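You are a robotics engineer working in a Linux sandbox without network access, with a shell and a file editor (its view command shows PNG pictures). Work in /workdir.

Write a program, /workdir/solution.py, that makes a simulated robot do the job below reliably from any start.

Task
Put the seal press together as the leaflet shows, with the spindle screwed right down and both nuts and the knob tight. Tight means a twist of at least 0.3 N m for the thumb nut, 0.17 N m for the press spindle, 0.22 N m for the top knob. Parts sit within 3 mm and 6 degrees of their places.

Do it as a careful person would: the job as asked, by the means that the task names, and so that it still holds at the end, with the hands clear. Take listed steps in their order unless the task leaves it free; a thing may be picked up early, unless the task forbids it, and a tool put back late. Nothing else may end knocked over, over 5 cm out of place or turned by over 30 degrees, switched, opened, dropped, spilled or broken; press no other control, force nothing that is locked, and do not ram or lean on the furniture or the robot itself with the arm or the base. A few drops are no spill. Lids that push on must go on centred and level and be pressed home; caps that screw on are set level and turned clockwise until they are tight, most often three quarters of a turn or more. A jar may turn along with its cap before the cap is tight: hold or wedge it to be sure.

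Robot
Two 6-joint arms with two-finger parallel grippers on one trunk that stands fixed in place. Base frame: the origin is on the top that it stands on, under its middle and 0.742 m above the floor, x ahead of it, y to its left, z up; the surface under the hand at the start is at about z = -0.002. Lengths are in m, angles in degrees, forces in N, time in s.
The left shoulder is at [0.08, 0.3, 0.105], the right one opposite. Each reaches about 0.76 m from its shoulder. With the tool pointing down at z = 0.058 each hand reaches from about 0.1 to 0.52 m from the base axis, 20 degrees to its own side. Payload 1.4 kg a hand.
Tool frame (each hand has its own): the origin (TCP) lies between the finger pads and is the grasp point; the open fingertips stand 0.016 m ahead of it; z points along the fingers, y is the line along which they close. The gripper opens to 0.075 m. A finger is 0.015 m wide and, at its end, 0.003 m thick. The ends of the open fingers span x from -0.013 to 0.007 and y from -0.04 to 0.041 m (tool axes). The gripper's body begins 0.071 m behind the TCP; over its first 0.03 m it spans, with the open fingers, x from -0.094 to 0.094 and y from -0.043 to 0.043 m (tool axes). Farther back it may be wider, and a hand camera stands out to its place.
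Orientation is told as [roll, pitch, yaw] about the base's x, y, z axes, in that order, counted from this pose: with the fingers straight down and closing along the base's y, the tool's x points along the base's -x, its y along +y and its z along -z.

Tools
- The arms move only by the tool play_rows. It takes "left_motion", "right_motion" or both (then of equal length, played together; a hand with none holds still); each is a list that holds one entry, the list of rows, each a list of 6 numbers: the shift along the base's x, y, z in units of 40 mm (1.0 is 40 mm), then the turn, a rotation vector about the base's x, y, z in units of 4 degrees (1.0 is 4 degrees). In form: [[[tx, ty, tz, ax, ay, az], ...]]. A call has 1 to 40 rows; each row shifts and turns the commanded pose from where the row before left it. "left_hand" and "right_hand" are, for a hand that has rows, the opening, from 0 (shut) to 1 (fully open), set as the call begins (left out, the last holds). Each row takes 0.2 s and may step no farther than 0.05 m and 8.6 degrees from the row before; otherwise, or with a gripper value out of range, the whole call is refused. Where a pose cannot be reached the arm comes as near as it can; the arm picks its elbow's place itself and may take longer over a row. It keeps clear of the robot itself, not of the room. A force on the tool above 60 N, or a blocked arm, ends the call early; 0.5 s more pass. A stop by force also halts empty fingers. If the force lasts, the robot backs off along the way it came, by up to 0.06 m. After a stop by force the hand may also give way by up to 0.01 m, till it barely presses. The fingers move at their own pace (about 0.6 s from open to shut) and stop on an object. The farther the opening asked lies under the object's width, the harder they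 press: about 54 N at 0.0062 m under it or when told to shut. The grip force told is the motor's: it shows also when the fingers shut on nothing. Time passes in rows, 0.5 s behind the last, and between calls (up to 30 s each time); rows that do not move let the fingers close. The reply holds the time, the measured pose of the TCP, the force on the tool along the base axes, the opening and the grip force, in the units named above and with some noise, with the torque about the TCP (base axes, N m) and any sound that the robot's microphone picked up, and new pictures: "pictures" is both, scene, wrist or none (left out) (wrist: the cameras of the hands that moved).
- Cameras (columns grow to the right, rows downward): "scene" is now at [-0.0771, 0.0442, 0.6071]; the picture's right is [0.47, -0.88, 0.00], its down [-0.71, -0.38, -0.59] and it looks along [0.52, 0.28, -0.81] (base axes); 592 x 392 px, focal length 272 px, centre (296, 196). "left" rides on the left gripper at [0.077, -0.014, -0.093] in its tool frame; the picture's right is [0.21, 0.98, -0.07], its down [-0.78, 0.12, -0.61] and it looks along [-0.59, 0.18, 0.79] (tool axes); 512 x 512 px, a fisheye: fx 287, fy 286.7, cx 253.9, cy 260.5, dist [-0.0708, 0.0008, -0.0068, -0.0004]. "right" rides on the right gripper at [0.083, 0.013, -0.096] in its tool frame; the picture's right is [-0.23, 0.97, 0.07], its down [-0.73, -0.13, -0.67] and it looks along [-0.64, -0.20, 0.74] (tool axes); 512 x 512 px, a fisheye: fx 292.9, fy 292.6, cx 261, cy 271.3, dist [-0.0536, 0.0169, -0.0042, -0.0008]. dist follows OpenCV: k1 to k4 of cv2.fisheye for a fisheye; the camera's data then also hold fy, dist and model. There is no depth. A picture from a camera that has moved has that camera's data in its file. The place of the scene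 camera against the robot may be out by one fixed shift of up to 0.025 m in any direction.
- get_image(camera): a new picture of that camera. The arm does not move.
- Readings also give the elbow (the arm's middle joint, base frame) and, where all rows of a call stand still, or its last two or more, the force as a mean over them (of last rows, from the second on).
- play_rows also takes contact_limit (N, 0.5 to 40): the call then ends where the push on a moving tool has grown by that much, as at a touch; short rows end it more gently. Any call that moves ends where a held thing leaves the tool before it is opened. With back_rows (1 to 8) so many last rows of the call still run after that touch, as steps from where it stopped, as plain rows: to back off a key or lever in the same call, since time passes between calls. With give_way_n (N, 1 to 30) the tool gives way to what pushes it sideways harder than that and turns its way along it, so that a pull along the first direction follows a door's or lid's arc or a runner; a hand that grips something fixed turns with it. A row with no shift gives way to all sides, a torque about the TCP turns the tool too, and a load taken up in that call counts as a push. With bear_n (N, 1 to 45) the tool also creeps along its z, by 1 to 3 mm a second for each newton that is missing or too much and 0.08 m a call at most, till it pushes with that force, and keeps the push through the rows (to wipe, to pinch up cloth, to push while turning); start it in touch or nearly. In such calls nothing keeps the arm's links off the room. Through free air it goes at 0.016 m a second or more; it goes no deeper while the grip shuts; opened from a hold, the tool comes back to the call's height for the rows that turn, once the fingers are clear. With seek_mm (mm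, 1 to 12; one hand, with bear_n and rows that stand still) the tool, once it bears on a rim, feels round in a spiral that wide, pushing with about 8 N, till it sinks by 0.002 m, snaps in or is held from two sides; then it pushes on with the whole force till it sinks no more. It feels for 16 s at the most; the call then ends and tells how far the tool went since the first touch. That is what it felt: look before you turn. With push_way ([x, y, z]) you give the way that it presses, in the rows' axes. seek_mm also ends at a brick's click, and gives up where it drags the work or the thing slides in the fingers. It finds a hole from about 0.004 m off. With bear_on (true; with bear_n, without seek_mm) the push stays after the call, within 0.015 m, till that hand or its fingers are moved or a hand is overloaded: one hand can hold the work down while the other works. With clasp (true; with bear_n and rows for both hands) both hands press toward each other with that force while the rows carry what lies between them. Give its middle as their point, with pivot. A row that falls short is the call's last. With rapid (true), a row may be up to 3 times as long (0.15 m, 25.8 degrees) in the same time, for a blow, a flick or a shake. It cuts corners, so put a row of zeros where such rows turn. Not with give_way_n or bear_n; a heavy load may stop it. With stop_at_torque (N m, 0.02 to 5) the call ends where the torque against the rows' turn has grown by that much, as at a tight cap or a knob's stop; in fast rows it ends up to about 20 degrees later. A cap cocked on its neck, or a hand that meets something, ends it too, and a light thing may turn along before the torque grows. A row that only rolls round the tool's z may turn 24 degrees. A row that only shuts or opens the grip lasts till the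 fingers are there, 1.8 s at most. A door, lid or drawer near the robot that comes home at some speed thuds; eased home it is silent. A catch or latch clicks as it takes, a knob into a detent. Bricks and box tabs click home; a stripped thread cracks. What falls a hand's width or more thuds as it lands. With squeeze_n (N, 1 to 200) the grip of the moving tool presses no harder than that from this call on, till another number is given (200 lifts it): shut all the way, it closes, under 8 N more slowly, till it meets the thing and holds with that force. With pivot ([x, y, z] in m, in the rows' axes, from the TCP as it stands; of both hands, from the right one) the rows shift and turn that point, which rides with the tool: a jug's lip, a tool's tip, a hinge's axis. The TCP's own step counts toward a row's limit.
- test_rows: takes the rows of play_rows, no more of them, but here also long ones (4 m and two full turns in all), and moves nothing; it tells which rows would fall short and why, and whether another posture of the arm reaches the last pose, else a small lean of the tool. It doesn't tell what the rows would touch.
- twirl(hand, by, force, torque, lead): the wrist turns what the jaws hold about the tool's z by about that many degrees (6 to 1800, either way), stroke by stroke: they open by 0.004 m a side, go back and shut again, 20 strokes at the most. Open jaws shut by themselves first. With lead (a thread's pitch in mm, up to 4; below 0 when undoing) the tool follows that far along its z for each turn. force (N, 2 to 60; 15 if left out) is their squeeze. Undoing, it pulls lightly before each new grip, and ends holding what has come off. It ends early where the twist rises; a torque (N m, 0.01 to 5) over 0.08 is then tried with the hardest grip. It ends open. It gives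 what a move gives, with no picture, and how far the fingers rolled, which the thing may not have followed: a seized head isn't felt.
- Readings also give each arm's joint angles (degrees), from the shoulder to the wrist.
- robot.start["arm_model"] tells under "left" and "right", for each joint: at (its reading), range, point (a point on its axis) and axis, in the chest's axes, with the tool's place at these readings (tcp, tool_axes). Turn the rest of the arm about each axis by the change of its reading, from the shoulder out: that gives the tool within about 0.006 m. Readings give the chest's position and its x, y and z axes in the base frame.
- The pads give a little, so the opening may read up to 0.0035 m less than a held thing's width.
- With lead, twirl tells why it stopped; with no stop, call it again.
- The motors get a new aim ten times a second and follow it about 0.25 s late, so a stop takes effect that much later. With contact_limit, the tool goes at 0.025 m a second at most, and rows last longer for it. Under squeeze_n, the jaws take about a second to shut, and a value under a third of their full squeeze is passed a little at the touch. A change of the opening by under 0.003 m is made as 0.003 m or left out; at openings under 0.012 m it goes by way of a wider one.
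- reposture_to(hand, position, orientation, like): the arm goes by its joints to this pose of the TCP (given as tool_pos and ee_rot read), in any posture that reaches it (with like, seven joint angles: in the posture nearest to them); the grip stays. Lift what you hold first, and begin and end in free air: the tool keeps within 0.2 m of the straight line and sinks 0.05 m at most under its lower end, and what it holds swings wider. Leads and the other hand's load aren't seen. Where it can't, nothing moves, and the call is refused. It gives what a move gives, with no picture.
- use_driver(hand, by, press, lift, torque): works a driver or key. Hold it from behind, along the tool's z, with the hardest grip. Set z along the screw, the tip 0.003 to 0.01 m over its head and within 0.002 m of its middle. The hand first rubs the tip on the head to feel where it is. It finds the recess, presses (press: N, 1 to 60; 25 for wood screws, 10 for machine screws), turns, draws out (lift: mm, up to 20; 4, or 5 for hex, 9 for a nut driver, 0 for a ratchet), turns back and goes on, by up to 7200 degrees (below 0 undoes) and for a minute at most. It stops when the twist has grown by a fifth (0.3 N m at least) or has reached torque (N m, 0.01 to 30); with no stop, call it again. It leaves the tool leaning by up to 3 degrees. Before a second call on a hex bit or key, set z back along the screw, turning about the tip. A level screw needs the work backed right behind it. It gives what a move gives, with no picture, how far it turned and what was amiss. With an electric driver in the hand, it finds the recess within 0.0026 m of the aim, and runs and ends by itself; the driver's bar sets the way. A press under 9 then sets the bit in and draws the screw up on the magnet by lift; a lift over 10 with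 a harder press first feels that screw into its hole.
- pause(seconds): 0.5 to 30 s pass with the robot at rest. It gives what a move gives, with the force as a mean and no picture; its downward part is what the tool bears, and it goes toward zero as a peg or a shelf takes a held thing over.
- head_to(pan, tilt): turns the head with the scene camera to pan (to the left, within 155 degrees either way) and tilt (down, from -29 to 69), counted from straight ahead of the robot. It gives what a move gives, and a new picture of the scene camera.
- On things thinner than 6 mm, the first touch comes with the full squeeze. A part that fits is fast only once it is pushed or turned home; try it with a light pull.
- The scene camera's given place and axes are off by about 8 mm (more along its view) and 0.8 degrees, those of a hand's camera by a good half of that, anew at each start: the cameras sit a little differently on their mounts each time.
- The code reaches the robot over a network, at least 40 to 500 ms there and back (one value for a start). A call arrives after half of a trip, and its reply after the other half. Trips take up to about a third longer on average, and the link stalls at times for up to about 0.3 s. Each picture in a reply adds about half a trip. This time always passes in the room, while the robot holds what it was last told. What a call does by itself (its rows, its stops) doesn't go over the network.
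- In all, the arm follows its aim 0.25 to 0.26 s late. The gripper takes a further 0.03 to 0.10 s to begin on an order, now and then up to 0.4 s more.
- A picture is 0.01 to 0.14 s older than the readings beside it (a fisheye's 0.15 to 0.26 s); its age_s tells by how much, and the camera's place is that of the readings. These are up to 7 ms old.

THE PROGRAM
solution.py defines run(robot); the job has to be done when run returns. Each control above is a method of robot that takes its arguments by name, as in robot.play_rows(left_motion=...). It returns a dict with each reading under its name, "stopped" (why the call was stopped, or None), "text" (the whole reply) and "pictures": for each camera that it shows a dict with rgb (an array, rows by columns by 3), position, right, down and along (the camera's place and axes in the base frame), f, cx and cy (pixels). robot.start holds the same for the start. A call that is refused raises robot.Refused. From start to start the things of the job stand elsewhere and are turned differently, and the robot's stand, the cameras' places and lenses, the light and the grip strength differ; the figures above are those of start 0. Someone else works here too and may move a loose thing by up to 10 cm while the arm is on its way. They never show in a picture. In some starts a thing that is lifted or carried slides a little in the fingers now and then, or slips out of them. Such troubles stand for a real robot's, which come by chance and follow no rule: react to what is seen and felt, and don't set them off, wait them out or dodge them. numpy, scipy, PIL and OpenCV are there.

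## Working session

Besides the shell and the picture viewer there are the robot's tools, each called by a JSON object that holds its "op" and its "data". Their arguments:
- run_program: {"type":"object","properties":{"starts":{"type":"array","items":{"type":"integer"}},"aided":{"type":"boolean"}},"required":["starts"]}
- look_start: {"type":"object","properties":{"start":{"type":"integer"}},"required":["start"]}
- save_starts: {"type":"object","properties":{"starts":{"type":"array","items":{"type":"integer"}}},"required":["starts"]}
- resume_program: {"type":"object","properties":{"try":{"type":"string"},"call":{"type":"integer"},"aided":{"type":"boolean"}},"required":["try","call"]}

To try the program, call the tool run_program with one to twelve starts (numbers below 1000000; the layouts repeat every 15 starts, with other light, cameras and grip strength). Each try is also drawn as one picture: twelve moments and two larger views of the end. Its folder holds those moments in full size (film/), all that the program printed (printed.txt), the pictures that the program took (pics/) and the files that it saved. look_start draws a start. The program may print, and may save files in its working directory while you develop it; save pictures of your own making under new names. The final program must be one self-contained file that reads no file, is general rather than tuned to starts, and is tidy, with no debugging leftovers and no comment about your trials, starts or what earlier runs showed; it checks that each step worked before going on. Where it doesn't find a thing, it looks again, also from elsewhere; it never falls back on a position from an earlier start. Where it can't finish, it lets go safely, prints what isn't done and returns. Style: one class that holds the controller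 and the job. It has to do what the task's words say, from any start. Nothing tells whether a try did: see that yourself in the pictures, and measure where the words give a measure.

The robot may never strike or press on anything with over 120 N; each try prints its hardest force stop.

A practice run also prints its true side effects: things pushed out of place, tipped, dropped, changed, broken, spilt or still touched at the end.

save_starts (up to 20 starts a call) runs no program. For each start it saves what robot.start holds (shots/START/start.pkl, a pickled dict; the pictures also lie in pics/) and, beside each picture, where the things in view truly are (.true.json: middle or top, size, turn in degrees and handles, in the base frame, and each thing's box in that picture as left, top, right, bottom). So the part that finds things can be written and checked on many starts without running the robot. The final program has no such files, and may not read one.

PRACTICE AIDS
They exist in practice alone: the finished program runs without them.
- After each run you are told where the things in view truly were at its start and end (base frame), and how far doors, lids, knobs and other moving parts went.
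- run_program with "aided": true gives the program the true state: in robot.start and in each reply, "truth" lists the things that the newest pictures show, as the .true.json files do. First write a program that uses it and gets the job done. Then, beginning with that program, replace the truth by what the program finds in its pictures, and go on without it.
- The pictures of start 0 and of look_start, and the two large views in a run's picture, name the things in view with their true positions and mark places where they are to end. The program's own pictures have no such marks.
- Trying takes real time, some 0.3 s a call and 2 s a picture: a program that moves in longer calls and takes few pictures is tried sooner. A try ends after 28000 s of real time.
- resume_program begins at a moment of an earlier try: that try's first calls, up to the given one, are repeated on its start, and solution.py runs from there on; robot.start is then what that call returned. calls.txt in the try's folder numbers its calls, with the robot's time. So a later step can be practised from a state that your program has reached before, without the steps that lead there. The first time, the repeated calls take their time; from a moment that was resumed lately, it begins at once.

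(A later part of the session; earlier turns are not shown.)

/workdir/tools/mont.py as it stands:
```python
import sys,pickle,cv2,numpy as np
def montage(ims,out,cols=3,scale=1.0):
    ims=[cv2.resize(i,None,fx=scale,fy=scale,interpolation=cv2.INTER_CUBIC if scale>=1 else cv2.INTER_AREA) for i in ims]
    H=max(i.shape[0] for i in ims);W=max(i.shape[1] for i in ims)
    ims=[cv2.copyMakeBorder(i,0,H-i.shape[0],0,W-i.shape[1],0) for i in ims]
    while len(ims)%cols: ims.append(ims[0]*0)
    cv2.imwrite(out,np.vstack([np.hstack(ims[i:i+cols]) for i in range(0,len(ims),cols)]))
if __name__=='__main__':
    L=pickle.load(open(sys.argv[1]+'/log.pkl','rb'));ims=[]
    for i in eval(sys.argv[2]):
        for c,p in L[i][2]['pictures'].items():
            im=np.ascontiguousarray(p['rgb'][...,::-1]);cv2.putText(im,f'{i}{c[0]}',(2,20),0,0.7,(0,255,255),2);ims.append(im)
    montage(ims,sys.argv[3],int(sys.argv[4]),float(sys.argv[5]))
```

```bash
cd /workdir && cat src/10_geometry.py src/20_shapes.py src/40_arm.py src/45_parts.py
```

```text
"""Puts the seal press together: counter die, sleeves, die plate, bridge, nuts, spindle, fly arm, knob.

Every thing is a few convex solids whose outline is fitted to the pictures. All fits feed one
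least-squares estimate of the arms' errors, the cameras' mounts, the size of the kit and the places of
the things. The arms are soft, so touch is read from how far the hand stays behind its aim.
"""
from contextlib import suppress
from itertools import product
from types import SimpleNamespace as Record

import cv2
import numpy as np
from scipy.spatial import ConvexHull
from scipy.spatial.transform import Rotation

MM = 1e-3
DEG = np.pi / 180
HANDS = ("left", "right")
X, Y, Z = np.eye(3)


# ---------------------------------------------------------------- poses and cameras

def pose(rotation=np.eye(3), position=(0, 0, 0)):
    """Homogeneous transforms; like the other helpers here it also takes stacks."""
    rotation, position = np.asarray(rotation, float), np.asarray(position, float)
    result = np.zeros(np.broadcast_shapes(rotation.shape[:-2], position.shape[:-1]) + (4, 4))
    result[..., :3, :3], result[..., :3, 3], result[..., 3, 3] = rotation, position, 1
    return result


def shift(x=0, y=0, z=0):
    return pose(position=np.stack(np.broadcast_arrays(x, y, z), -1))


def turn(axis, angle=1.0):
    vectors = np.asarray(angle, float)[..., None] * axis
    return pose(Rotation.from_rotvec(vectors.reshape(-1, 3)).as_matrix().reshape(vectors.shape + (3,)))


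def inverse(frame):
    back = np.swapaxes(frame[..., :3, :3], -1, -2)
    return pose(back, -(back @ frame[..., :3, 3:])[..., 0])


def carry(frame, points):
    """Points given in a frame, in the axes in which that frame is given."""
    origin = frame[:3, 3] if frame.ndim == 2 else frame[..., None, :3, 3]
    return np.asarray(points, float) @ np.swapaxes(frame[..., :3, :3], -1, -2) + origin


def nudge(frame, step):
    return frame @ pose(position=step[..., :3]) @ turn(step[..., 3:])


def gap(first, second):
    """The step, in the first frame's axes, that nudges it onto the second."""
    change = inverse(first) @ second
    return np.concatenate([change[..., :3, 3], Rotation.from_matrix(change[..., :3, :3]).as_rotvec()], -1)


def norm(vectors):
    return np.sqrt((np.asarray(vectors) ** 2).sum(-1))


def unit(vectors):
    return vectors / (norm(vectors)[..., None] + 1e-15)


def heading(vector):
    return np.arctan2(vector[..., 1], vector[..., 0])


def wrap(angle, period=2 * np.pi):
    return (angle + period / 2) % period - period / 2


def rescaled(frame, factor):
    return pose(frame[..., :3, :3], frame[..., :3, 3] * factor)


DOWN = turn(Y, np.pi)


def lens_gain(picture, angle):
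    return np.polyval([*picture["dist"][::-1], 1], np.minimum(angle ** 2, 1.7))


def project(picture, points):
    """Pixels of points that are given in the camera's axes."""
    if picture.get("model") == "fisheye":
        radius = norm(points[..., :2]) + 1e-12
        angle = np.arctan2(radius, points[..., 2])
        gain = angle * lens_gain(picture, angle) / radius
    else:
        gain = 1 / np.maximum(points[..., 2], 0.02)
    focus = np.array([picture["f"], picture.get("fy", picture["f"])])
    return points[..., :2] * gain[..., None] * focus + [picture["cx"] - 0.5, picture["cy"] - 0.5]


def sight_lines(picture, pixels):
    """The ways, in the camera's axes, in which pixels look."""
    focus = np.array([picture["f"], picture.get("fy", picture["f"])])
    flat = (np.asarray(pixels, float) - [picture["cx"] - 0.5, picture["cy"] - 0.5]) / focus
    angle = np.arctan(norm(flat))
    if picture.get("model") == "fisheye":
        for _ in range(8):
            angle = norm(flat) / lens_gain(picture, angle)
    return np.concatenate([unit(flat) * np.sin(angle)[..., None], np.cos(angle)[..., None]], -1)


def told_camera(picture):
    axes = np.array([picture["right"], picture["down"], picture["along"]]).T
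    return pose(Rotation.from_matrix(axes).as_matrix(), picture["position"])


def told_tool(reply, hand):
    spin = Rotation.from_euler("xyz", reply[hand + "_ee_rot"], degrees=True)
    return pose(spin.as_matrix(), reply[hand + "_tool_pos"]) @ DOWN


def sample(image, pixels):
    pixels = np.asarray(pixels, np.float32)
    return cv2.remap(image, pixels[..., 0], pixels[..., 1], cv2.INTER_LINEAR, borderMode=cv2.BORDER_REPLICATE)


# ---------------------------------------------------------------- shapes (in mm, for a kit of size 1)

def solid(paint, corners, spacing=2.2):
    """A convex solid with its faces' planes and with points strung along its edges."""
    corners = np.asarray(corners, float) * MM
    hull = ConvexHull(corners, qhull_options="Qt C-1e-9")
    planes, face = np.unique(hull.equations.round(7), axis=0, return_inverse=True)
    face = face.ravel()
    marks = []
    for (index, triangle), side in product(enumerate(hull.simplices), range(3)):
        faces = face[index], face[hull.neighbors[index, side]]
        if faces[0] < faces[1]:
            start, end = corners[np.delete(triangle, side)]
            count = int(norm(end - start) / (spacing * MM)) + 1
            run = (end - start) / count
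            marks += [[*(start + run * (step + 0.5)), *run, *faces] for step in range(count)]
    marks = np.array(marks)
    middle = corners.mean(0)
    return Record(paint=paint, corners=corners, middle=middle, radius=norm(corners - middle).max(), planes=planes,
                  points=marks[:, :3], runs=marks[:, 3:6], faces=marks[:, 6:].astype(int))


def lathe(paint, profile, x=0, y=0, sides=24):
    angles = np.arange(sides) * 2 * np.pi / sides
    gain = 3 / (2 + np.cos(np.pi / sides))
    return solid(paint, [[x + gain * r * np.cos(a), y + gain * r * np.sin(a), z] for r, z in profile for a in angles])


def disc(paint, radius, z, x=0, y=0, sides=24):
    return lathe(paint, [(radius, z - 0.05), (radius, z + 0.05)], x, y, sides)


def box(paint, length, width, low, high, x=0, y=0, spacing=2.2):
    return solid(paint, list(product((x - length / 2, x + length / 2), (y - width / 2, y + width / 2), (low, high))),
                 spacing)


def moved(shape, frame, size=1.0):
    grown = frame @ np.diag([size, size, size, 1])
    result = []
    for part in shape:
        normals = part.planes[:, :3] @ frame[:3, :3].T
        result.append(Record(paint=part.paint, corners=carry(grown, part.corners), middle=carry(grown, part.middle),
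                             planes=np.c_[normals, size * part.planes[:, 3] - normals @ frame[:3, 3]],
                             radius=size * part.radius, points=carry(grown, part.points),
                             runs=part.runs @ grown[:3, :3].T, faces=part.faces))
    return result


def finger(side):
    cuts = [[(x, side * y, z) for x in (6.5, back) for y in (inner, outer)] for z, back, inner, outer in
            ((13.6, -5.5, -0.17, 2.87), (-12.3, -28.2, 0.54, 7.5), (-55.3, -68.6, 4, 25.4), (-66, -68.6, 4, 25.4))]
    return [solid("finger", cuts[0] + cuts[1]), solid("finger", cuts[1] + cuts[2] + cuts[3])]


POSTS = (-62, 62)
BALL = [(15 * np.sin(a), 12 - 14.9 * np.cos(a)) for a in (np.arange(8) + 0.5) * np.pi / 8]
FINGERS = {side: finger(side) for side in (-1, 1)}
SHAPES = {
    "base": [box("green", 219.8, 89.6, 0.7, 14.7), disc("steel", 27.9, 21.9, sides=36), disc("green", 20.7, 22, sides=36),
             *(disc("steel", 5.4, 19.2, x, y, 12) for x in (-98.1, 98.1) for y in (-32.1, 32.1)),
             *(lathe("steel", [(6.9, 22), (6.9, 83.7), (5.9, 84.7)], x, sides=16) for x in POSTS),
             *(lathe("steel", [(3.9, 84.7), (3.9, 108.1), (3.1, 108.9)], x, sides=16) for x in POSTS)],
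    "die": [lathe("copper", [(19.5, 0), (20, 1), (20, 17.2), (19.2, 18)], sides=32)],
    "sleeve": [lathe("red", [(12.5, 0), (12.5, 34)]), disc("hole", 7.5, 34)],
    "plate": [box("polish", 156, 41.6, 14.2, 28.3), lathe("black", [(10.9, 28.3), (10.9, 34)]),
              lathe("brass", [(19.8, 0), (19.8, 14.2)]), *(disc("hole", 7.8, 28.3, x) for x in POSTS)],
    "bridge": [box("green", 156, 35.7, 0, 18.1), lathe("brass", [(14.9, 18.1), (14.9, 22.3)]), disc("hole", 8.6, 22.3),
               *(disc("hole", 4.8, 18.1, x, sides=12) for x in POSTS)],
    "nut": [lathe("brass", [(13.5, 5.3), (14.2, 6), (14.2, 15.3), (13.5, 16)], sides=32), lathe("brass", [(8, 0), (8, 5.3)]),
            disc("hole", 4.2, 0, sides=12)],
    "spindle": [lathe("steel", [(15.1, 29.8), (15.8, 30.5), (15.8, 49.2), (15.1, 49.9)], sides=32),
                lathe("thread", [(7.3, 0), (7.3, 29.8)], sides=16), box("square", 11.3, 11.3, 49.9, 58.4),
                lathe("square", [(3.8, 58.4), (3.8, 66.2), (3.2, 66.8)], sides=16)],
    "fly arm": [box("black", 146, 15.8, 0, 9.8), box("black", 25.9, 25.9, 0, 9.9),
                *(lathe("brass", BALL, x, sides=18) for x in (-82, 82))],
    "knob": [lathe("black", [(11, 9), (14.4, 12), (14.4, 23), (13.4, 24.6), (6, 28)]), lathe("black", [(9.9, 0), (9.9, 9)])],
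    "block": [box("wood", 60, 60, 0, 35.4)],
}
PALE = ("steel", "thread", "square", "polish", "wood")  # paints that may look much like the table
ROUND = ("die", "sleeve", "nut", "knob", "spindle")



# ---------------------------------------------------------------- the arms

BONES = (((0, 0, 0), Z), ((0.02, 0, 0), Y), ((0, 0, 0.264), Y), ((-0.06, 0, 0.245), Y), ((0, 0, 0.074), -X), ((0, 0, 0), Z))
HAND = shift(0.044, 0, 0.1663)
LIMITS = np.array([[-145, -85, 30, -86, -85, -115], [145, 115, 160, 86, 85, 115]]) * DEG
HOME = np.array([0, 24.8, 73, 82.2, 0, 0]) * DEG
PARKING = np.array([30, -35, 115, 84, 0, 0]) * DEG
MASSES = ((1, 1.2, (0, 0, 0.13)), (2, 0.85, (-0.03, 0, 0.12)), (3, 0.8, (0, 0, 0.066)), (5, 0.5, (0, 0, 0.076)))
DEAD_BAND = np.array([0.17, 0.29, 0.16, 0.52, 0.47, 0.58]) * DEG  # how far a joint trails its aim
PLAY = np.array([0.11, 0.05, 0.02, 0.04, 0.04, 0.04]) * DEG  # the share of that which the readings don't show
FULL_OPENING = 0.075
PALM = [box("finger", 100, 92, -100, -65, -44)]
LIMBS = {1: [box("robot", 76, 90, -35, 300, spacing=20)], 2: [box("robot", 76, 80, -35, 280, -60, spacing=20)],
         3: [box("robot", 130, 76, -30, 110, -25, spacing=20)],
         6: [box("robot", 200, 130, -160, -45, 3, spacing=20), box("robot", 66, 110, -45, 16, -26, spacing=20)]}
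NECK = [lathe("robot", [(58, -20), (58, 25)], sides=12), lathe("robot", [(36, 0), (36, 110)], sides=12),
        *moved([lathe("robot", [(26, 0), (26, 450)], sides=12)], shift(z=0.08) @ turn(Y, -19 * DEG))]
TABLE = [box("table", 3000, 3000, -200, 0, spacing=500)]


def beads(start, end, count, radius):
    return np.c_[np.linspace(start, end, count), np.full(count, radius)] * MM


ARM_BEADS = {1: beads((0, 0, 130), (0, 0, 264), 3, 42), 2: beads((-60, 0, 0), (-60, 0, 245), 6, 38),
             3: beads((-55, 0, 70), (0, 0, 70), 2, 42), 5: beads((0, 0, 25), (0, 0, 60), 2, 36)}
HAND_BEADS = np.vstack([*(beads((-82, y, -79), (-8, y, -79), 4, 14) for y in (-32, -11, 11, 32)),
                        beads((15, 0, -100), (60, 0, -100), 3, 12)])
FINGER_BEADS = np.vstack([beads((5, 1.5, 13), (5, 2, -12), 6, 1.5), beads((-4, 1.5, 13), (-26, 2, -12), 7, 1.5),
                          beads((4, 3, 2), (4, 5, -12), 3, 2.5), beads((-12, 3, 2), (-25, 5, -12), 3, 2.5),
                          *(beads((x, y, -20), (far, out, -56), 5, 4) for x, far in ((2, 2), (-14, -31), (-30, -64))
                            for y, out in ((5, 8), (7, 21)))])


def skeleton(joints):
    """The frames of the six links and of the tool, from the arm's foot."""
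    frames = [np.eye(4)]
    for (bone, axis), angle in zip(BONES, np.moveaxis(joints, -1, 0)):
        frames.append(frames[-1] @ shift(*bone) @ turn(axis, angle))
    return frames[1:] + [frames[-1] @ HAND]


def fold(radius, height):
    """Shoulder and elbow angles that put the end of the forearm there."""
    upper, fore = 0.264, np.hypot(0.06, 0.245)
    bend = np.arccos(np.clip((radius ** 2 + height ** 2 - upper ** 2 - fore ** 2) / (2 * upper * fore), -1, 1))
    shoulder = np.arctan2(radius, height) - np.arctan2(fore * np.sin(bend), upper + fore * np.cos(bend))
    return shoulder, bend + np.arctan2(0.06, 0.245)


def solve_joints(tool):
    wrist = (tool @ inverse(HAND))[..., :3, 3]
    swing = heading(wrist)
    axes = turn(Z, -swing) @ tool
    pitch = np.arctan2(axes[..., 0, 2], axes[..., 2, 2]) % (2 * np.pi)
    lean, roll = np.arcsin(np.clip(axes[..., 1, 2], -1, 1)), np.arctan2(axes[..., 1, 0], axes[..., 1, 1])
    shoulder, elbow = fold(norm(wrist[..., :2]) - 0.02 - 0.074 * np.sin(pitch), wrist[..., 2] - 0.074 * np.cos(pitch))
    return np.stack([swing, shoulder, elbow, pitch - shoulder - elbow, lean, roll], -1)


def joint_room(joints):
    return np.minimum(joints - LIMITS[0], LIMITS[1] - joints).min(-1)


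def weight_torques(joints):
    frames, torques = skeleton(joints), np.zeros(np.shape(joints))
    for link, mass, centre in MASSES:
        centre = (frames[link] @ shift(*centre))[..., :3, 3]
        for joint in range(1, min(link, 4) + 1):
            lever, axis = centre - frames[joint][..., :3, 3], frames[joint][..., :3, :3] @ BONES[joint][1]
            torques[..., joint] += 9.81 * mass * (lever[..., 0] * axis[..., 1] - lever[..., 1] * axis[..., 0])
    return torques


def hoist(joints, height, radius):
    """The posture with the end of the forearm at least that high and at most that far out."""
    radius_now, _, height_now = skeleton(joints * [0, 1, 1, 1, 1, 1])[3][:3, 3]
    shoulder, elbow = fold(min(radius_now, radius) - 0.02, max(height_now, height))
    return np.array([joints[0], shoulder, elbow, min(joints[1:4].sum() - shoulder - elbow, 80 * DEG), *joints[4:]])


def spread_rows(corners, stride=1.0):
    """Postures, one for each row, along straight lines of the joints; they begin and end gently."""
    fine = np.vstack([np.linspace(start, end, 12) for start, end in zip(corners, corners[1:])])
    tools = skeleton(fine)[-1]
    steps = gap(tools[:-1], tools[1:])
    effort = np.r_[0, np.cumsum(np.maximum(norm(steps[:, :3]) / 0.046, norm(steps[:, 3:]) / (7.5 * DEG)))]
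    count = int(effort[-1] / stride + min(2.4, 1 + 2 * effort[-1]))
    speed = np.minimum(np.minimum(np.arange(count), np.arange(count)[::-1]) * 0.4 + 0.45, 1)
    marks = np.cumsum(speed) / speed.sum() * effort[-1]
    return np.stack([np.interp(marks, effort, column) for column in fine.T], -1)


def room_between(points, radii, solids, enough=0.04):
    """For each set of beads, its distance from the nearest solid."""
    room = np.full(points.shape[:-1], enough)
    radii = np.broadcast_to(radii, room.shape)
    low, high = points.min((0, 1)) - enough - radii.max(), points.max((0, 1)) + enough + radii.max()
    for part in solids:
        if (part.corners.max(0) > low).all() and (part.corners.min(0) < high).all():
            near = ((points - part.middle) ** 2) @ np.ones(3) < (part.radius + radii + enough) ** 2
            outside = (points[near] @ part.planes[:, :3].T + part.planes[:, 3]).max(1)
            room[near] = np.minimum(room[near], outside - radii[near])
    return room.min(1)


# ---------------------------------------------------------------- the parts (in mm, for a kit of size 1)

def part(grip, width, seat, gates, squeeze=200, pitch=0, twist=0):
    """grip: height at which it is held. seat and gates: height of its foot when it is home, and where it may catch on
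    the way there. twist: what counts as tight (N m)."""
    return Record(grip=grip, width=width, seat=seat, gates=gates, squeeze=squeeze, pitch=pitch, twist=twist)


PARTS = {
    "die": part(16, 40, 16, (22,)),
    "sleeve": part(25, 25, 22, (109, 84), squeeze=20),
    "plate": part(20, 42, 42, (95, 70)),
    "bridge": part(10, 36, 84, (109,)),
    "nut": part(11, 27.2, 102, (109,), pitch=1.25, twist=0.3),
    "spindle": part(41, 31, 76, (106,), pitch=2, twist=0.17),
    "fly arm": part(8.5, 26, 127, (143, 135)),
    "knob": part(17.5, 29, 136, (143,), pitch=1.25, twist=0.22),
}
STEPS = (("die", 0), ("sleeve", -62), ("sleeve", 62), ("plate", 0), ("bridge", 0), ("nut", -62), ("nut", 62),
         ("spindle", 0), ("fly arm", 0), ("knob", 0))
MIDDLES = {"base": 0, "block": 17.5 * MM, **{kind: PARTS[kind].grip * MM for kind in PARTS}}
KIT = ("base", "bridge", "fly arm", "plate", "block", "die", "sleeve", "sleeve", "knob", "nut", "nut", "spindle")
FACES = {"spindle": (0, 90), "sleeve": (0, 90), "knob": (0, 90), "nut": (0, 90, 180)}  # how far it may lie tipped over
FAINT = {"spindle": 0.52, "block": 0.6, "bridge": 0.62, "plate": 0.66}  # the share of the outline that has to show, where it is low
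HOSTS = {"spindle": "bridge", "fly arm": "spindle", "knob": "spindle"}
SEARCH = [(0, 0)] * 2 + [(0.75 * MM * n ** 0.5 * np.cos(2.4 * n), 0.75 * MM * n ** 0.5 * np.sin(2.4 * n)) for n in range(1, 15)]
```

```bash
cd /workdir && cat src/60_find.py; cat tools/dev.py tools/opt.py tools/ed.py tools/lg.sh tools/d2.py tools/show.py
```

```text
    # ------------------------------------------------------------ finding things

    def unexplained(self, picture):
        """The mask of what is neither the robot nor a thing already found, and the mask of the table in that."""
        mask, eye, backdrop = picture["free"].copy(), self.camera(picture), self.leaflet_and_wall()
        blot(mask, picture, self.furniture, inverse(eye), 2)
        table = blot(mask, picture, self.solids(thing for thing in self.kit if thing.found), inverse(eye), 1).copy()
        rows, columns = np.nonzero(table)
        ways = sight_lines(picture, np.c_[columns, rows]) @ eye[:3, :3].T
        points = eye[:3, 3] - ways * eye[2, 3] / np.minimum(ways[:, 2:], -1e-3)
        table[rows, columns] = self.within(points, 0.85) & (room_between(points[:, None], 0, backdrop[1:]) > 0)
        return mask, blot(table, picture, backdrop[:1], inverse(eye), 2)

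    def within(self, points, reach):
        return (np.min([norm(points[:, :2] - arm.foot[:2]) for arm in self.arms], 0) < reach) & (points[:, 0] > -0.12)

    def resting(self, kind, face, points, spins):
        """Poses of a thing that lies on that face with its middle over these points."""
        rest = turn(Y, face * DEG) @ shift(z=-MIDDLES[kind] * self.size)
        height = self.mean[self.table_slot][0] - min(part.corners[:, 2].min() for part in moved(SHAPES[kind], rest, self.size))
        height += 5.5 * self.mm * (kind == "spindle" and face == 0)
        if kind != "base":
            on_base = (np.abs(carry(inverse(self.place(self.base)), points)[:, :2]) < np.array([110, 45]) * self.mm).all(1)
            height = height + 14.7 * self.mm * on_base
        return shift(points[:, 0], points[:, 1], height) @ turn(Z, spins) @ rest

    def guesses(self, kind, face, picture, maps, points):
        """The few places among these points where the colours look most like that thing, each with the points tested."""
        lean = turn(Y, face * DEG) @ shift(z=-MIDDLES[kind])
        core, probes = ({paint: carry(inverse(lean), tops) for paint, tops in top_points(moved(SHAPES[kind], lean), *extent).items()}
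                        for extent in ((0.04 if kind == "base" else 0.021, 10), (0.2, 48)))

        def score(marks, spots, spin):
            frames = inverse(self.camera(picture)) @ self.resting(kind, face, spots, spin)
            return paint_shares(picture, maps, marks, rescaled(frames, 1 / self.size)).prod(0) ** (1 / len(marks))
        likely = points[np.argsort(-score(core, points, 0))[:1000]]
        spins = [0] if kind in ROUND and face != 90 else np.arange(0, 360 if face else 180, 7.5) * DEG
        scores = np.array([score(probes, likely, spin) for spin in spins])
        for _ in range(4):
            spin, index = np.unravel_index(scores.argmax(), scores.shape)
            for flip in (0, np.pi)[:(scores[spin, index] > 0.3) * (1 + (face == 90))]:
                yield self.resting(kind, face, likely[[index]], spins[spin] + flip)[0], probes
            scores[:, norm(likely - likely[index]) < 0.025] = 0

    def judge(self, kind, picture, maps, free, place, probes):
        """How strongly the picture shows such a thing near that place (0 if it doesn't), with the place and the fit."""
        self.stand_in.kind = kind
        self.expect(self.stand_in, place, (5, 5, 3, 1.5, 1.5, 12 if kind in ROUND else 6))
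        view, own = self.view_of(self.stand_in, picture), np.zeros(len(self.mean), bool)
        own[self.stand_in.slot] = own[self.size_slot] = True
        fit = self.match(picture, SHAPES[kind], lambda state: view(np.where(own, state, self.mean)), free)
        if fit is None or fit.shown < 0.6 or fit.length.sum() < 20:
            return 0, place, fit
        fit.colours = paint_shares(picture, maps, probes, fit.frame[None])[1:, 0]
        score = fit.score - (place[2, 2] < 0.9 and kind != "spindle") * 12 / fit.length.sum()
        likely = score > FAINT.get(kind, 0.7) and fit.colours.min() > 0.22
        return likely * score ** 3 * np.exp(np.log(fit.colours + 1e-9).mean()) * fit.shown, place, fit

    def discover(self, picture, things):
        """Looks for these things in a picture: anywhere, or round where they last were. The spindle stands only in its block."""
        (free, table), eye = self.unexplained(picture), self.camera(picture)
        if table.sum() < 2000:
            return
        maps = paint_maps(picture, table, 0.08 * picture["f"] / eye[2, 3])
        points = np.array(list(product(np.arange(-0.1, 0.85, 0.004), np.arange(-0.9, 0.9, 0.004), [0.01])))
        points = points[self.within(points, 0.75) & (norm(points - eye[:3, 3]) < max(2.2 * eye[2, 3] - 0.12, 0.33))]
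        hints = cv2.dilate(np.max([maps[paint] for paint in PAINTS if paint != "polish"], 0) * table, np.ones((5, 5)))
        pixels = project(picture, carry(inverse(eye), points)).round().astype(int).clip(0, np.subtract(free.shape[::-1], 1))
        hints = hints[pixels[:, 1], pixels[:, 0]]
        points = points[np.argsort(-hints)[:min(np.count_nonzero(hints > 0.25), 20000)]]
        for thing in things:
            trials = [(0, None, None)]
            for face in FACES.get(thing.kind, (0,)):
                mask, spots = table, points if thing.rest is None else points[norm(points - self.middle(thing)) < 0.15]
                if (thing.kind, face) == ("spindle", 0):
                    mask, spots = picture["free"], np.array([self.middle(block) for block in self.things if block.kind == "block"])
                shown = {paint: values * (free if paint == "hole" else mask) for paint, values in maps.items()}
                if len(spots):
                    trials += [self.judge(thing.kind, picture, shown, free | mask, *guess)
                               for guess in self.guesses(thing.kind, face, picture, shown, spots)]
            merit, place, fit = max(trials, key=lambda trial: trial[0])
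            if merit:
                self.welcome(thing, place, picture, fit)
                table &= blot(free, picture, self.solids([thing]), inverse(self.camera(picture)), 1)

    def welcome(self, thing, place, picture, fit):
        """Takes a thing as found, and gives up smaller ones that were only a piece of it."""
        self.expect(thing, place, (60, 60, 0, 0, 0, 20) if thing is self.base else (60, 60, 1.5, 1.5, 1.5, 20))
        thing.found = self.take_in(thing, picture, fit)
        for other in self.things:
            if (KIT.index(other.kind) > KIT.index(thing.kind) and not other.fitted
                    and room_between(self.middle(other)[None, None], 0, self.solids([thing]))[0] < 0.003):
                other.found, other.rest = False, None

    def review(self, picture):
        self.sight_all(picture, 0.3 if picture["arm"] else 2)
        if not all(thing.found for thing in self.kit):
            self.discover(picture, [thing for thing in self.kit if not thing.found])

    # ------------------------------------------------------------ viewpoints

    def overview(self, pan):
        for arm in self.arms:
            self.park(arm)
        self.call("head_to", pan=pan, tilt=53)
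        return self.develop(self.reply["pictures"]["scene"])

    def view(self, arm, point, height, roll=0, tilt=0):
        """A picture of a point from about that height above it, with the hand turned about so."""
        bearing = heading(point - arm.foot)
        rolls, tilts, backs, ups = np.array(list(product(np.arange(-100, 101, 25) * DEG, np.arange(0, 46, 15) * DEG,
                                                         (-0.1, -0.04, 0, 0.05, 0.1, 0.2), (0, 0.04)))).T
        frames = shift(*point) @ shift(z=height + ups) @ turn(Z, bearing) @ shift(-backs)
        tools = frames @ turn(Y, -tilts) @ turn(Z, rolls) @ DOWN
        postures = self.posture(arm, tools)
        sights = unit(carry(inverse(tools), [point])[:, 0] - arm.lens[:3, 3])
        cost = (np.abs(rolls - roll) + np.abs(tilts - tilt) + 4 * np.abs(backs) + 5 * ups
                + 8 * np.maximum(norm(sights - unit(np.array([-0.3, 0, 1]))) - 0.2, 0))
        cost[joint_room(postures) < 2 * DEG] = np.inf
        order = np.argsort(cost)[:min(100, np.isfinite(cost).sum())]
        margin = 0.02 if arm.lessons > 2 else 0.035
        clear = order[self.clearance(arm, postures[order], self.obstacles(arm), FULL_OPENING) > margin] if len(order) else []
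        if not len(clear):
            raise RuntimeError("there is no place to look from")
        self.travel(arm, postures[clear[0]], None if arm.held else FULL_OPENING)
        return self.look(arm)

    def arm_for(self, point):
        """The working arm, unless the point is much nearer to the other and far from it."""
        return min(self.arms, key=lambda arm: max(norm((point - arm.foot)[:2]), 0.64 * (arm is not self.worker)))

    def train(self, arm):
        """Learns an arm's errors from five good views of the base."""
        for roll, tilt in ((0, 0), (-75, 0), (-50, 30), (25, 30), (75, 0), (25, 0), (-25, 15), (50, 15), (-50, 0), (0, 30)):
            if arm.lessons < 5:
                picture = self.view(arm, self.middle(self.base), 0.16, roll * DEG, tilt * DEG)
                self.sight_fingers(picture)
                if self.sight(self.base, picture):
                    self.sight_parts(picture)
                    arm.lessons += 1
        if arm.lessons < 3:
            raise RuntimeError(f"the {arm.hand} hand's camera does not show the base")

    def lookouts(self, hint):
        """Pictures from more and more places, beginning round a point."""
        spots = [carry(shift(*arm.foot[:2]) @ turn(Z, bearing * DEG), X * radius)
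                 for arm, radius, bearing in product(self.arms, (0.2, 0.52), (-45, 0, 45))]
        for count, point in enumerate([hint, *sorted(spots, key=lambda spot: norm(spot - hint))]):
            if count % 4 == 1:
                yield self.overview((0, 20, -20)[count // 4])
            with suppress(RuntimeError):
                yield self.view(self.arm_for(point), point, 0.16, (0, 50, -50)[count % 3] * DEG)

    def survey(self):
        """Finds the base, the leaflet and the loose things, and gets to know the arm that is nearer to the base."""
        for pan in (0, 25, -25, 0):
            picture = self.overview(pan)
            self.discover(picture, [self.base])
            if self.base.found:
                break
            self.base.rest = None
        else:
            raise RuntimeError("the base of the press is not to be seen")
        self.place_leaflet(picture)
        self.discover(picture, self.kit[1:])
        self.worker = min(self.arms, key=lambda arm: norm(arm.foot - self.middle(self.base)))
        self.train(self.worker)
        self.place_leaflet(picture)
        pictures = self.lookouts(self.tool(self.worker, self.worker.parking)[:3, 3] * [1, 1, 0])
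        while len(self.things) < len(self.kit) and (picture := next(pictures, None)):
            self.review(picture)

    def place_leaflet(self, picture):
        """Finds the leaflet, and takes the room behind it as walled off."""
        base = self.place(self.base)
        facing = turn(Z, np.pi * (base[:2, 1] @ (base - self.camera(picture))[:2, 3] < 0))
        front, width = find_leaflet(picture, inverse(self.camera(picture)) @ base @ facing)
        corners = [(x, y, z) for x in (-500, 500) for y, z in ((0, 0), (0, 15), (360, 632), (460, 0))]
        wall = box("wall", 4000, 2000, -100, 1500, 0, 1000 + (front[1, 3] + 0.45 * width) / MM, 500)
        self.backdrop = moved([solid("paper", corners, 40)], facing @ front, width) + moved([wall], facing)

    def locate(self, thing):
        """Finds a loose part, and makes sure of it from close by."""
        pictures = self.lookouts(self.middle(self.base if thing.rest is None else thing) * [1, 1, 0])
        for attempt in range(20):
            if thing.found or attempt == 0 and thing.rest is not None:
                point, thing.found = self.middle(thing), False
                arm = self.arm_for(point)
                self.train(arm)
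                picture = self.view(arm, point, 0.09, (0, 50, -50)[attempt % 3] * DEG)
                self.review(picture)
                thing.found = thing.found or thing.rest is not None and bool(self.sight(thing, picture))
                if thing.found and norm(self.middle(thing) - point) < 0.05:
                    return
            if not thing.found and (picture := next(pictures, None)):
                thing.rest = thing.rest if attempt < 1 else None
                self.review(picture)
        raise RuntimeError(f"the {thing.kind} is not to be found")


# ================================================================ development only
import glob, json, os, pickle, sys, time, traceback
cv2.setNumThreads(1)
np.set_printoptions(suppress=True, linewidth=200, precision=2)
NAMES = {"counter die": "die", "spring sleeve": "sleeve", "die plate": "plate", "press bridge": "bridge", "thumb nut": "nut",
         "press spindle": "spindle", "fly arm": "fly arm", "top knob": "knob", "spindle block": "block"}
U6 = np.array([MM] * 3 + [DEG] * 3)


def shelve(index, reply):
    os.makedirs("my", exist_ok=True)
    for camera, p in reply["pictures"].items():
        if "rgb" in p:
            p["file"] = os.path.abspath(f"my/{index}_{camera}.png")
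            cv2.imwrite(p["file"], p.pop("rgb")[..., ::-1])


class Dev(SealPress):
    out, log, depth = None, [], 0

    def say(self, *a):
        text = " ".join(map(str, a))
        text = text if "\n" in text else " ".join(text.replace("[ ", "[").replace(" ]", "]").replace(", ", " ").split()).replace("[ ", "[")
        print(f"[{len(Dev.log)} {self.reply.get('time', 0):.0f}s]" + " " * Dev.depth, text, file=Dev.out or sys.stdout, flush=True)

    def call(self, name, **k):
        if Dev.out and Dev.log:
            shelve(len(Dev.log), Dev.log[-1][2])
        super().call(name, **k)
        r = self.reply
        Dev.log.append((name, k, r))
        if r["stopped"]:
            self.say("STOPPED", name, r["stopped"])
        extra = [l for l in r["text"].split("\n") if l.split(":")[0] not in self.robot.start["text"] and "joints allow" not in l and "mean force" not in l and l != r["stopped"] and "stops so far" not in l]
        if extra:
            self.say("TEXT", extra)
        if os.path.exists("/workdir/STOP"):
            raise KeyboardInterrupt

    def truth_of(self, thing):
        T = [t for t in self.reply.get("truth") or [] if NAMES.get(t["name"]) == thing.kind]
        if not T:
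            return ""
        top = max(p.corners[:, 2].max() for p in SHAPES[thing.kind]) * self.size
        c = carry(self.place(thing), [0, 0, top / 2])
        t = min(T, key=lambda t: norm(t["centre"] - c))
        return f"err {((c - t['centre']) / MM).round(1)} true {t['centre']} yaw {t['yaw']} tilt {t['tilt']}"

    def match(self, picture, shape, view, free, around=()):
        self.last_prior = view(self.mean)
        self.last_fit = super().match(picture, shape, view, free, around)
        return self.last_fit

    def sight_fingers(self, picture):
        super().sight_fingers(picture)
        self.say("fingers", self.last_fit and round(self.last_fit.score, 2), round(self.surprise), self.mean[picture["arm"].mount] / U6)

    def sight(self, thing, picture, *a, **k):
        self.surprise, self.last_fit = -1, None
        ok = super().sight(thing, picture, *a, **k)
        f = self.last_fit
        if f is not None:
            held = any(a.held is thing for a in self.arms)
            self.note(thing, picture, f, ok)
            self.say("see", thing.kind, "held" * held, "OK" if ok else "no", f"sc {f.score:.2f} sh {f.shown:.2f} len {f.length.sum():.0f} d {norm(f.frame[:3, 3]):.2f} chi {self.surprise:.0f}",
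                     (gap(self.last_prior, f.frame) / U6).round(1), self.truth_of(thing))
        return ok

    def note(self, thing, picture, f, ok):
        self.reply.setdefault("fits", []).append(dict(
            kind=thing.kind, ok=ok, frame=f.frame, prior=self.last_prior, score=f.score, pixels=f.pixels.astype(np.float32), support=(f.support / f.length).astype(np.float32),
            held=any(a.held is thing for a in self.arms), size=self.size, fitted=thing.fitted, camera=picture["arm"].hand if picture["arm"] else "scene", eye=self.camera(picture),
            free=cv2.imencode(".png", picture["free"])[1],
            around=[(o.kind, rescaled(inverse(self.place(thing)) @ self.place(o), 1 / self.size)) for o in self.things if o is not thing and o.found]))

    def status(self, thing, label=""):
        arm = self.worker
        T = inverse(self.place(self.base)) @ self.place(thing)
        self.say(label, f"w {arm.width / MM:.1f} F {self.reply[arm.hand + '_force']} M {self.reply[arm.hand + '_ft_torque']}",
                 f"part {(T[:3, 3] / self.mm).round(1)} lag {((arm.aim - arm.joints) / DEG).round(1)} roll {arm.joints[5] / DEG:.0f}", self.truth_of(thing).split("true")[-1])

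    def report(self):
        m = self.mean
        B = self.place(self.base)
        self.say("k", round(self.size, 4), "table", m[self.table_slot] / MM, "base", B[:3, 3] / MM, round(heading(B[:, 0]) / DEG, 2))
        for a in self.arms:
            if a.lessons:
                self.say(a.hand, "off", m[a.offset] / DEG, "shift", m[a.shift] / MM, "give", m[a.give][1:5] / DEG, "play", m[a.play] / DEG, "mount", m[a.mount] / U6)

    def mark(self, label, prefix="mark"):
        if not Dev.out:
            return
        state = {k: v for k, v in self.__dict__.items() if k not in ("robot", "reply", "last_fit")}
        key = (self.reply["time"], self.reply["left_tool_pos"], self.reply["right_tool_pos"])
        pickle.dump((key, state), open(f"{prefix}_{len(Dev.log):04d}_{label}.pkl", "wb"))
        prefix == "mark" and self.say("=== MARK", label, f"cpu {time.process_time():.0f} wall {time.time() - Dev.t0:.0f}")

    def resume(self):
        r = self.robot.start
        best = []
        for p in glob.glob("/workdir/runs/*_start%s/mark_*.pkl" % os.getcwd().split("start")[-1]):
            key, state = pickle.load(open(p, "rb"))
            best.append((abs(key[0] - r["time"]) * 1e-4 + norm(np.r_[key[1], key[2]] - np.r_[r["left_tool_pos"], r["right_tool_pos"]]), p))
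        e, p = min(best)
        self.say("resumed", p, e)
        self.__dict__.update(pickle.load(open(p, "rb"))[1])
        return p

    def step(self, kind, x):
        self.mark(kind.replace(" ", ""))
        self.report()
        if len(self.done) >= OPT.get("steps", 99):
            raise KeyboardInterrupt
        return super().step(kind, x)

    def judge(self, kind, picture, *a):
        merit, place, fit = super().judge(kind, picture, *a)
        if fit is not None and hasattr(fit, "colours") and fit.score > 0.45:
            self.say("see cand", kind, f"face {np.arccos(place[2, 2].clip(-1, 1)) / DEG:.0f} m {merit:.2f} sc {fit.score:.2f} col {fit.colours.min():.2f} sh {fit.shown:.2f} len {fit.length.sum():.0f}", (place[:3, 3] / MM).round())
        return merit, place, fit

    def welcome(self, thing, place, picture, fit):
        super().welcome(thing, place, picture, fit)
        self.note(thing, picture, fit, thing.found)
        self.say("FOUND", thing.kind, thing.found, f"face {np.arccos(place[2, 2].clip(-1, 1)) / DEG:.0f} sc {fit.score:.2f} col {fit.colours.min():.2f} len {fit.length.sum():.0f} chi {self.surprise:.0f}", (self.middle(thing) / MM).round(), self.truth_of(thing))

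    def discover(self, picture, things):
        self.mark("look", "look")
        super().discover(picture, things)
        if not all(t.found for t in things):
            self.say("not found", [t.kind for t in things if not t.found])

    def recover(self):
        self.say("!!! TROUBLE", sys.exc_info()[1], "@", ">".join(f.name for f in traceback.extract_tb(sys.exc_info()[2]) if f.name != "outer"))
        super().recover()
        self.mark("recovered")


def traced(name):
    inner = getattr(Dev, name)

    def outer(self, *a, **k):
        def short(v):
            if isinstance(v, Record):
                return getattr(v, "hand", None) or getattr(v, "kind", "rec")
            if isinstance(v, np.ndarray):
                return str((v[:3, 3] / MM).round(1)) if v.shape == (4, 4) else str((v / DEG).round()) if v.shape == (6,) else str(v.round(3)) if v.size < 6 else f"arr{v.shape}"
            if isinstance(v, (list, tuple)):
                return "(" + ",".join(map(short, v[:4])) + ")"
            return "pic" if isinstance(v, dict) else f"{v:.4f}" if isinstance(v, float) else "fn" if callable(v) else str(v)
        self.say(">", name, *map(short, a), *(f"{n}={short(v)}" for n, v in k.items()))
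        Dev.depth += 1
        try:
            result = inner(self, *a, **k)
        finally:
            Dev.depth -= 1
        arm = next((v for v in a if isinstance(v, Record) and hasattr(v, "hand")), self.worker)
        info = ""
        if arm:
            info = f"w {arm.width / MM:.1f} F {self.reply[arm.hand + '_force']} M {self.reply[arm.hand + '_ft_torque']} tcp {(self.tool(arm)[:3, 3] / MM).round(1)}"
            if arm.held:
                T = inverse(self.place(self.base)) @ self.place(arm.held)
                info += f" part {(T[:3, 3] / self.mm).round(1)} tilt {(T[:2, 2] / DEG).round(1)} yaw {heading(T[:, 0]) / DEG:.1f}"
        thing = arm and (arm.held or next((v for v in a if isinstance(v, Record) and hasattr(v, "kind")), None))
        self.say("<", name, short(result), info, self.truth_of(thing).split("true")[-1] if thing else "")
        return result
    setattr(Dev, name, outer)


OPT = {}
exec(open("/workdir/tools/opt.py").read())
for _name in OPT.get("trace", "").split():
    if hasattr(Dev, _name):
        traced(_name)


def run(robot):
    Dev.out, Dev.t0 = open("dev.txt", "w"), time.time()
    job = Dev.__new__(Dev)
    job.robot, job.reply = robot, robot.start
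    try:
        if robot.start["time"] > 1:
            job.resume()
        else:
            job.__init__(robot)
        if "experiment" in OPT:
            OPT["experiment"](job)
        else:
            job.work()
    except BaseException:
        job.say(traceback.format_exc())
        print(traceback.format_exc()[-300:])
    job.mark("end")
    for index, (name, k, r) in enumerate([("start", {}, robot.start)] + Dev.log):
        shelve(index, r)
    pickle.dump([("start", {}, robot.start)] + Dev.log, open("log.pkl", "wb"))
OPT.update(trace="locate fetch take seize put_down rake staging choose_grasp fit hover pass_gate push_home start_thread is_fast screw_down tighten height_on_seat let_go")
def sub(f,*pairs):
    p=f'/workdir/src/{f}' if '/' not in f else f'/workdir/{f}';s=open(p).read()
    for a,b in zip(pairs[::2],pairs[1::2]):
        assert s.count(a)==1,(f,s.count(a),a[:70]);s=s.replace(a,b)
    open(p,'w').write(s)
def meth(f,name,new):
    import re
    p=f'/workdir/src/{f}';s=open(p).read()
    m=re.search(r'^( *)def %s\(.*?(?=\n\n(?:\1(?:def |@|# ---)|\n))'%name,s+'\n\n\n',re.S|re.M);assert m,name
    open(p,'w').write(s[:m.start()]+new.strip('\n')+(s[m.end():] or '\n'))
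#!/bin/bash
# lg.sh run from to [grep -v pattern] [width]
awk -v a=$2 -v b=$3 '{n=substr($1,2)+0} n>=a && n<=b' /workdir/runs/$1/dev.txt | grep -v " > \|stops so far" | grep -Ev "${4:-see }" | sed 's/ tcp \[[^]]*\]//; s/ None//; s/; the commanded.*//' | cut -c1-${5:-170}
from sol import *
import sys
run=sys.argv[1];a,b=map(int,sys.argv[2:4])
L=pickle.load(open(f'../runs/{run}/log.pkl','rb'))
for i in range(a,min(b,len(L))):
    n,k,r=L[i];h=[h for h in HANDS if h+'_motion' in k]
    if not h: continue
    h=h[0];R=np.array(k[h+'_motion'][0]);d=R[:,:3].sum(0)*40
    m=(np.array(r[h+'_tool_pos'])-L[i-1][2][h+'_tool_pos'])/MM
    print(i,f"{r['time']-L[i-1][2]['time']:.1f}s",len(R),'cmd',d.round(1),round(R[:,5].sum()*4),'got',m.round(1),'F',r[h+'_force'],'M',r[h+'_ft_torque'],'w',r[h+'_grip_width'],k.get(h+'_hand',''),'pic'*('pictures' in k),'yaw',r[h+'_ee_rot'][2],[(t['yaw']) for t in r.get('truth') or [] if norm(np.subtract(t['centre'],r[h+'_tool_pos']))<.04 and t['name'] in('thumb nut','press spindle','top knob')])
# show.py run "[ids]" [zoom=1] [crop x,y,w,h or -] [cols] [overlay=1]
import sys,pickle,cv2,numpy as np,glob
from mont import montage
def load(run):
    L=pickle.load(open(glob.glob(f'/workdir/runs/{run}*/log.pkl')[0] if not glob.glob(f'/workdir/runs/{run}/log.pkl') else f'/workdir/runs/{run}/log.pkl','rb'))
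    return L
def rgb(p):
    if 'rgb' not in p:p['rgb']=cv2.imdecode(p['png'],1) if 'png' in p else cv2.imread(p['file'])[...,::-1].copy()
    return p['rgb']
def draw(r,c,z=1,box=None,overlay=True):
    p=r['pictures'][c];im=np.ascontiguousarray(rgb(p)[...,::-1]);x,y,w,h=box or (0,0,im.shape[1],im.shape[0])
    im=cv2.resize(im[y:y+h,x:x+w],None,fx=z,fy=z,interpolation=cv2.INTER_CUBIC);im=(255*(im/255.)**0.75).astype(np.uint8)
    for f in r.get('fits',[]) if overlay else []:
        if f['camera']!=c:continue
        for uv,s in zip(f['pixels'],f['support']):
            u,v=((uv-[x,y]+.5)*z-.5).round().astype(int);cv2.circle(im,(int(u),int(v)),int(z>1.5),(0,255,0) if s>.5 and f['ok'] else (0,255,255) if s>.5 else (255,0,255),-1)
    return im
if __name__=='__main__':
    a=sys.argv+[None]*6;L=load(a[1]);ims=[]
    for i in eval(a[2]):
        for c in L[i][2]['pictures']:
            im=draw(L[i][2],c,float(a[3] or 1),eval(a[4]) if a[4] and a[4]!='-' else None,a[6]!='0');cv2.putText(im,f'{i}{c[0]}',(2,20),0,0.7,(0,255,255),2);ims.append(im)
    montage(ims,'/workdir/tmp/a.png',int(a[5] or 3))
```

```bash
cd /workdir/tools && ./lg.sh 018_start33 385 420 "see (base|cand|sleeve|nut|die|plate|bridge|knob|fly|block)" 230; python3 d2.py 018_start33 394 420 | cut -c1-220
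```

```text
[390 702s]   < let_go w 43.0 F [0.4 0.5 -2.6] M [-0.06 0.01 -0.05]
[390 702s]  < put_down w 43.0 F [0.4 0.5 -2.6] M [-0.06 0.01 -0.05]
[392 706s]   FOUND spindle True face 90 sc 0.56 col 0.46 len 267 chi 6 [345. -402. 15.] err [3.4 -4.6 1.9] true [0.349 -0.394 0.013] yaw -63.0 tilt 90
[392 706s]  < locate w 75.0 F [-4.5 1.6 -1.3] M [0.03 -0.04 0.04] [0.349 -0.394 0.013] yaw -63.0 tilt 90
[392 706s]  < choose_grasp [-5.7 -0. 50.2] w 75.0 F [-4.5 1.6 -1.3] M [0.03 -0.04 0.04] [0.349 -0.394 0.013] yaw -63.0 tilt 90
[395 717s]    see spindle OK sc 0.55 sh 1.00 len 347 d 0.18 chi 10 [7.1 -2.4 0.9 -1.4 -0.8 -0.4] err [1.8 -4.9 0.7] true [0.349 -0.394 0.013] yaw -63.0 tilt 90
[397 720s]    see spindle OK sc 0.63 sh 1.00 len 389 d 0.15 chi 19 [-1.9 -4.2 0.8 -4.7 -0.4 0.4] err [0.8 -4. 1.3] true [0.349 -0.394 0.013] yaw -63.0 tilt 90
[400 725s]   < seize w 31.5 F [-20.5 -2.4 35.5] M [-2.48 3.27 -0.96] part [-280.5 -42. 14.7] tilt [-22.9 52.5] yaw -42.7 [0.353 -0.398 0.013] yaw -57.0 tilt 90
[402 728s]   see spindle held no sc 0.39 sh 0.85 len 351 d 0.14 chi -1 [1.9 0.4 -0.5 -1.4 -1.7 0.1] err [-1.5 -5.5 5.2] true [0.336 -0.406 0.036] yaw -52.0 tilt 89
[402 728s]   see spindle held OK sc 0.61 sh 0.83 len 334 d 0.15 chi 33 [4.8 -4.5 -0.9 -5.9 2.1 -0.1] err [-1.4 -4.2 -0.4] true [0.336 -0.406 0.036] yaw -52.0 tilt 89
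[402 728s]  < take w 31.5 F [0.4 0.2 -6.0] M [0.06 -0.02 -0.05] part [-285.1 -23.6 35.6] tilt [-27.3 50.4] yaw -66.9 [0.336 -0.406 0.036] yaw -52.0 tilt 89
[402 728s] < fetch w 31.5 F [0.4 0.2 -6.0] M [0.06 -0.02 -0.05] part [-285.1 -23.6 35.6] tilt [-27.3 50.4] yaw -66.9 [0.336 -0.406 0.036] yaw -52.0 tilt 89
[404 738s]  see spindle held OK sc 0.53 sh 0.84 len 332 d 0.15 chi 14 [3.4 1.5 -0.8 1.9 0.2 -0.1] err [2.6 -1.3 3.] true [0.312 -0.098 0.151] yaw -102.0 tilt 2
[406 741s]    see spindle held OK sc 0.51 sh 0.83 len 334 d 0.15 chi 0 [-0.1 0.2 0.4 -0.1 0. -0.4] err [0.2 1.5 4.9] true [0.311 -0.102 0.142] yaw -102.0 tilt 4
[408 743s]    see spindle held OK sc 0.55 sh 0.84 len 333 d 0.15 chi 5 [1.9 -0.1 -1.1 -0.9 0.5 0.3] err [0.7 1.3 3.1] true [0.311 -0.1 0.144] yaw -102.0 tilt 4
[408 743s]   < hover w 31.1 F [-0.1 0.4 -0.6] M [-0.14 0.03 -0.04] part [0.3 -0.5 109.6] tilt [-0.1 0.8] yaw 0.5 [0.311 -0.1 0.144] yaw -102.0 tilt 4
[417 753s]   STOPPED play_rows stopped in row 1 (right hand): the held thing left the tool
394 1.5s 4 cmd [ 3.5  1.  -5.8] 0 got [ 5.3  1.7 -0.3] F [-0.5, -0.2, 1.6] M [0.04, 0.0, 0.02] w 0.075   yaw -153.3 [-63.0]
395 1.0s 1 cmd [0. 0. 0.] 0 got [-0.2 -0.3 -0.2] F [-1.0, -0.2, 1.3] M [0.08, -0.05, 0.07] w 0.075  pic yaw -153.5 [-63.0]
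396 1.9s 5 cmd [  1.3   1.7 -13.3] 1 got [  0.1   2.6 -15.1] F [-1.4, 1.9, 0.2] M [0.05, -0.04, 0.05] w 0.075   yaw -151.0 [-63.0]
397 1.0s 1 cmd [0. 0. 0.] 0 got [ 0.1 -0.1 -0.2] F [-2.3, 1.6, 1.2] M [0.02, -0.04, 0.03] w 0.075  pic yaw -151.0 [-63.0]
398 1.4s 1 cmd [0. 0. 0.] 0 got [-0.2 -0.4 -0.3] F [-1.1, 0.5, -1.3] M [0.03, -0.02, 0.04] w 0.046 0.6155854741144361  yaw -151.2 [-63.0]
399 1.7s 5 cmd [ 12.1   5.  -11.2] 5 got [ 7.2  2.1 -9.6] F [-26.5, 6.3, 44.5] M [-3.87, 3.73, -2.5] w 0.0444   yaw -150.5 [-63.0]
400 2.1s 1 cmd [0. 0. 0.] 0 got [ 2.8 -1.8 -0.4] F [-20.5, -2.4, 35.5] M [-2.48, 3.27, -0.96] w 0.0315 0.0  yaw -148.3 [-57.0]
401 1.7s 5 cmd [-19.  -14.1  33.9] -1 got [-16.3 -12.1  28.3] F [0.8, 0.9, -5.3] M [-0.01, -0.04, -0.02] w 0.0315   yaw -148.6 [-52.0]
402 0.9s 1 cmd [0. 0. 0.] 0 got [-0.7  0.9 -0.1] F [0.4, 0.2, -6.0] M [0.06, -0.02, -0.05] w 0.0315  pic yaw -148.7 [-52.0]
403 9.4s 38 cmd [ -0.4 302.6 123.9] 188 got [  1.1 299.  124.9] F [-2.0, 0.5, -2.2] M [-0.12, 0.02, -0.04] w 0.0311   yaw 93.8 [-102.0]
404 0.9s 1 cmd [0. 0. 0.] 0 got [ 0.2  0.  -0.5] F [-3.0, 0.5, -3.5] M [-0.12, 0.02, -0.03] w 0.0311  pic yaw 93.8 [-102.0]
405 2.0s 5 cmd [-1.7 -1.8 -8.2] 0 got [-2.7 -3.4 -7.9] F [0.7, -0.9, -1.5] M [-0.14, 0.06, -0.07] w 0.0311   yaw 93.4 [-103.0]
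406 1.0s 1 cmd [0. 0. 0.] 0 got [ 0.2  0.3 -0.8] F [2.7, -0.3, 0.2] M [-0.11, 0.08, -0.06] w 0.0311  pic yaw 93.7 [-102.0]
407 1.7s 4 cmd [0.  2.7 0.5] 1 got [0.  1.9 0.9] F [-0.3, -0.2, -0.5] M [-0.13, 0.08, -0.07] w 0.0311   yaw 94.8 [-102.0]
408 0.9s 1 cmd [0. 0. 0.] 0 got [0.2 0.1 0.1] F [-0.1, 0.4, -0.6] M [-0.14, 0.03, -0.04] w 0.0311  pic yaw 95.0 [-102.0]
409 1.3s 1 cmd [-0.2 -0.1 -1.1] 0 got [ 0.2  0.  -0.4] F [0.0, 0.4, -0.9] M [-0.13, 0.05, -0.01] w 0.0311   yaw 95.0 [-102.0]
410 0.9s 1 cmd [-0.1 -0.1 -1.3] 0 got [-0.6 -0.2 -2.1] F [1.2, 0.0, -0.6] M [-0.11, 0.04, -0.05] w 0.0311   yaw 94.9 [-102.0]
411 1.0s 1 cmd [-0.1 -0.  -1.4] 0 got [ 0.   0.2 -1.8] F [4.2, 0.2, -0.7] M [-0.13, 0.02, -0.04] w 0.0311   yaw 94.9 [-102.0]
412 0.9s 1 cmd [-0.1 -0.  -1.5] 0 got [-0.1  0.  -2.4] F [3.3, -0.8, -0.4] M [-0.13, 0.05, -0.04] w 0.0311   yaw 95.3 [-102.0]
413 1.0s 1 cmd [-0.1 -0.  -1.7] 0 got [-0.2  0.5 -1.7] F [3.3, 0.0, -0.5] M [-0.12, 0.02, -0.04] w 0.0311   yaw 95.4 [-102.0]
414 0.9s 1 cmd [-0.  -0.  -1.8] 0 got [-0.1 -0.2 -1.9] F [4.2, -1.1, -0.7] M [-0.16, 0.05, -0.03] w 0.0311   yaw 95.4 [-102.0]
415 0.9s 1 cmd [-0.  -0.  -1.9] 0 got [-0.2 -0.7 -2.4] F [3.1, -0.1, -0.3] M [-0.12, 0.05, -0.02] w 0.0311   yaw 95.1 [-102.0]
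416 1.0s 1 cmd [-0. -0. -2.] 0 got [ 0.3  0.1 -1.8] F [3.4, 0.1, -0.8] M [-0.13, 0.04, -0.03] w 0.0311   yaw 95.2 [-102.0]
417 1.5s 1 cmd [-0.  -0.  -2.1] 0 got [  1.9 -10.    0.7] F [3.2, -2.9, 8.0] M [0.01, 0.01, 0.01] w 0.0   yaw 94.8 [-115.0]
418 4.8s 20 cmd [-15.8  18.9   1. ] -136 got [-20.7  12.6  -0.6] F [-1.8, -5.4, -3.0] M [-0.05, -0.04, 0.02] w 0.0   yaw -33.9 [-129.0]
419 0.9s 1 cmd [ 1.5  2.2 -3.7] 0 got [-0.4  0.4 -1.1] F [-1.6, -2.0, 4.6] M [0.0, 0.06, 0.02] w 0.0   yaw -35.5 [-129.0]
```

```bash
cd /workdir/tools && python3 show.py 018_start33 "[i for i in range(390,412) if L[i][2]['pictures']]" 1 - 3 && echo ok
```

```text
ok
```

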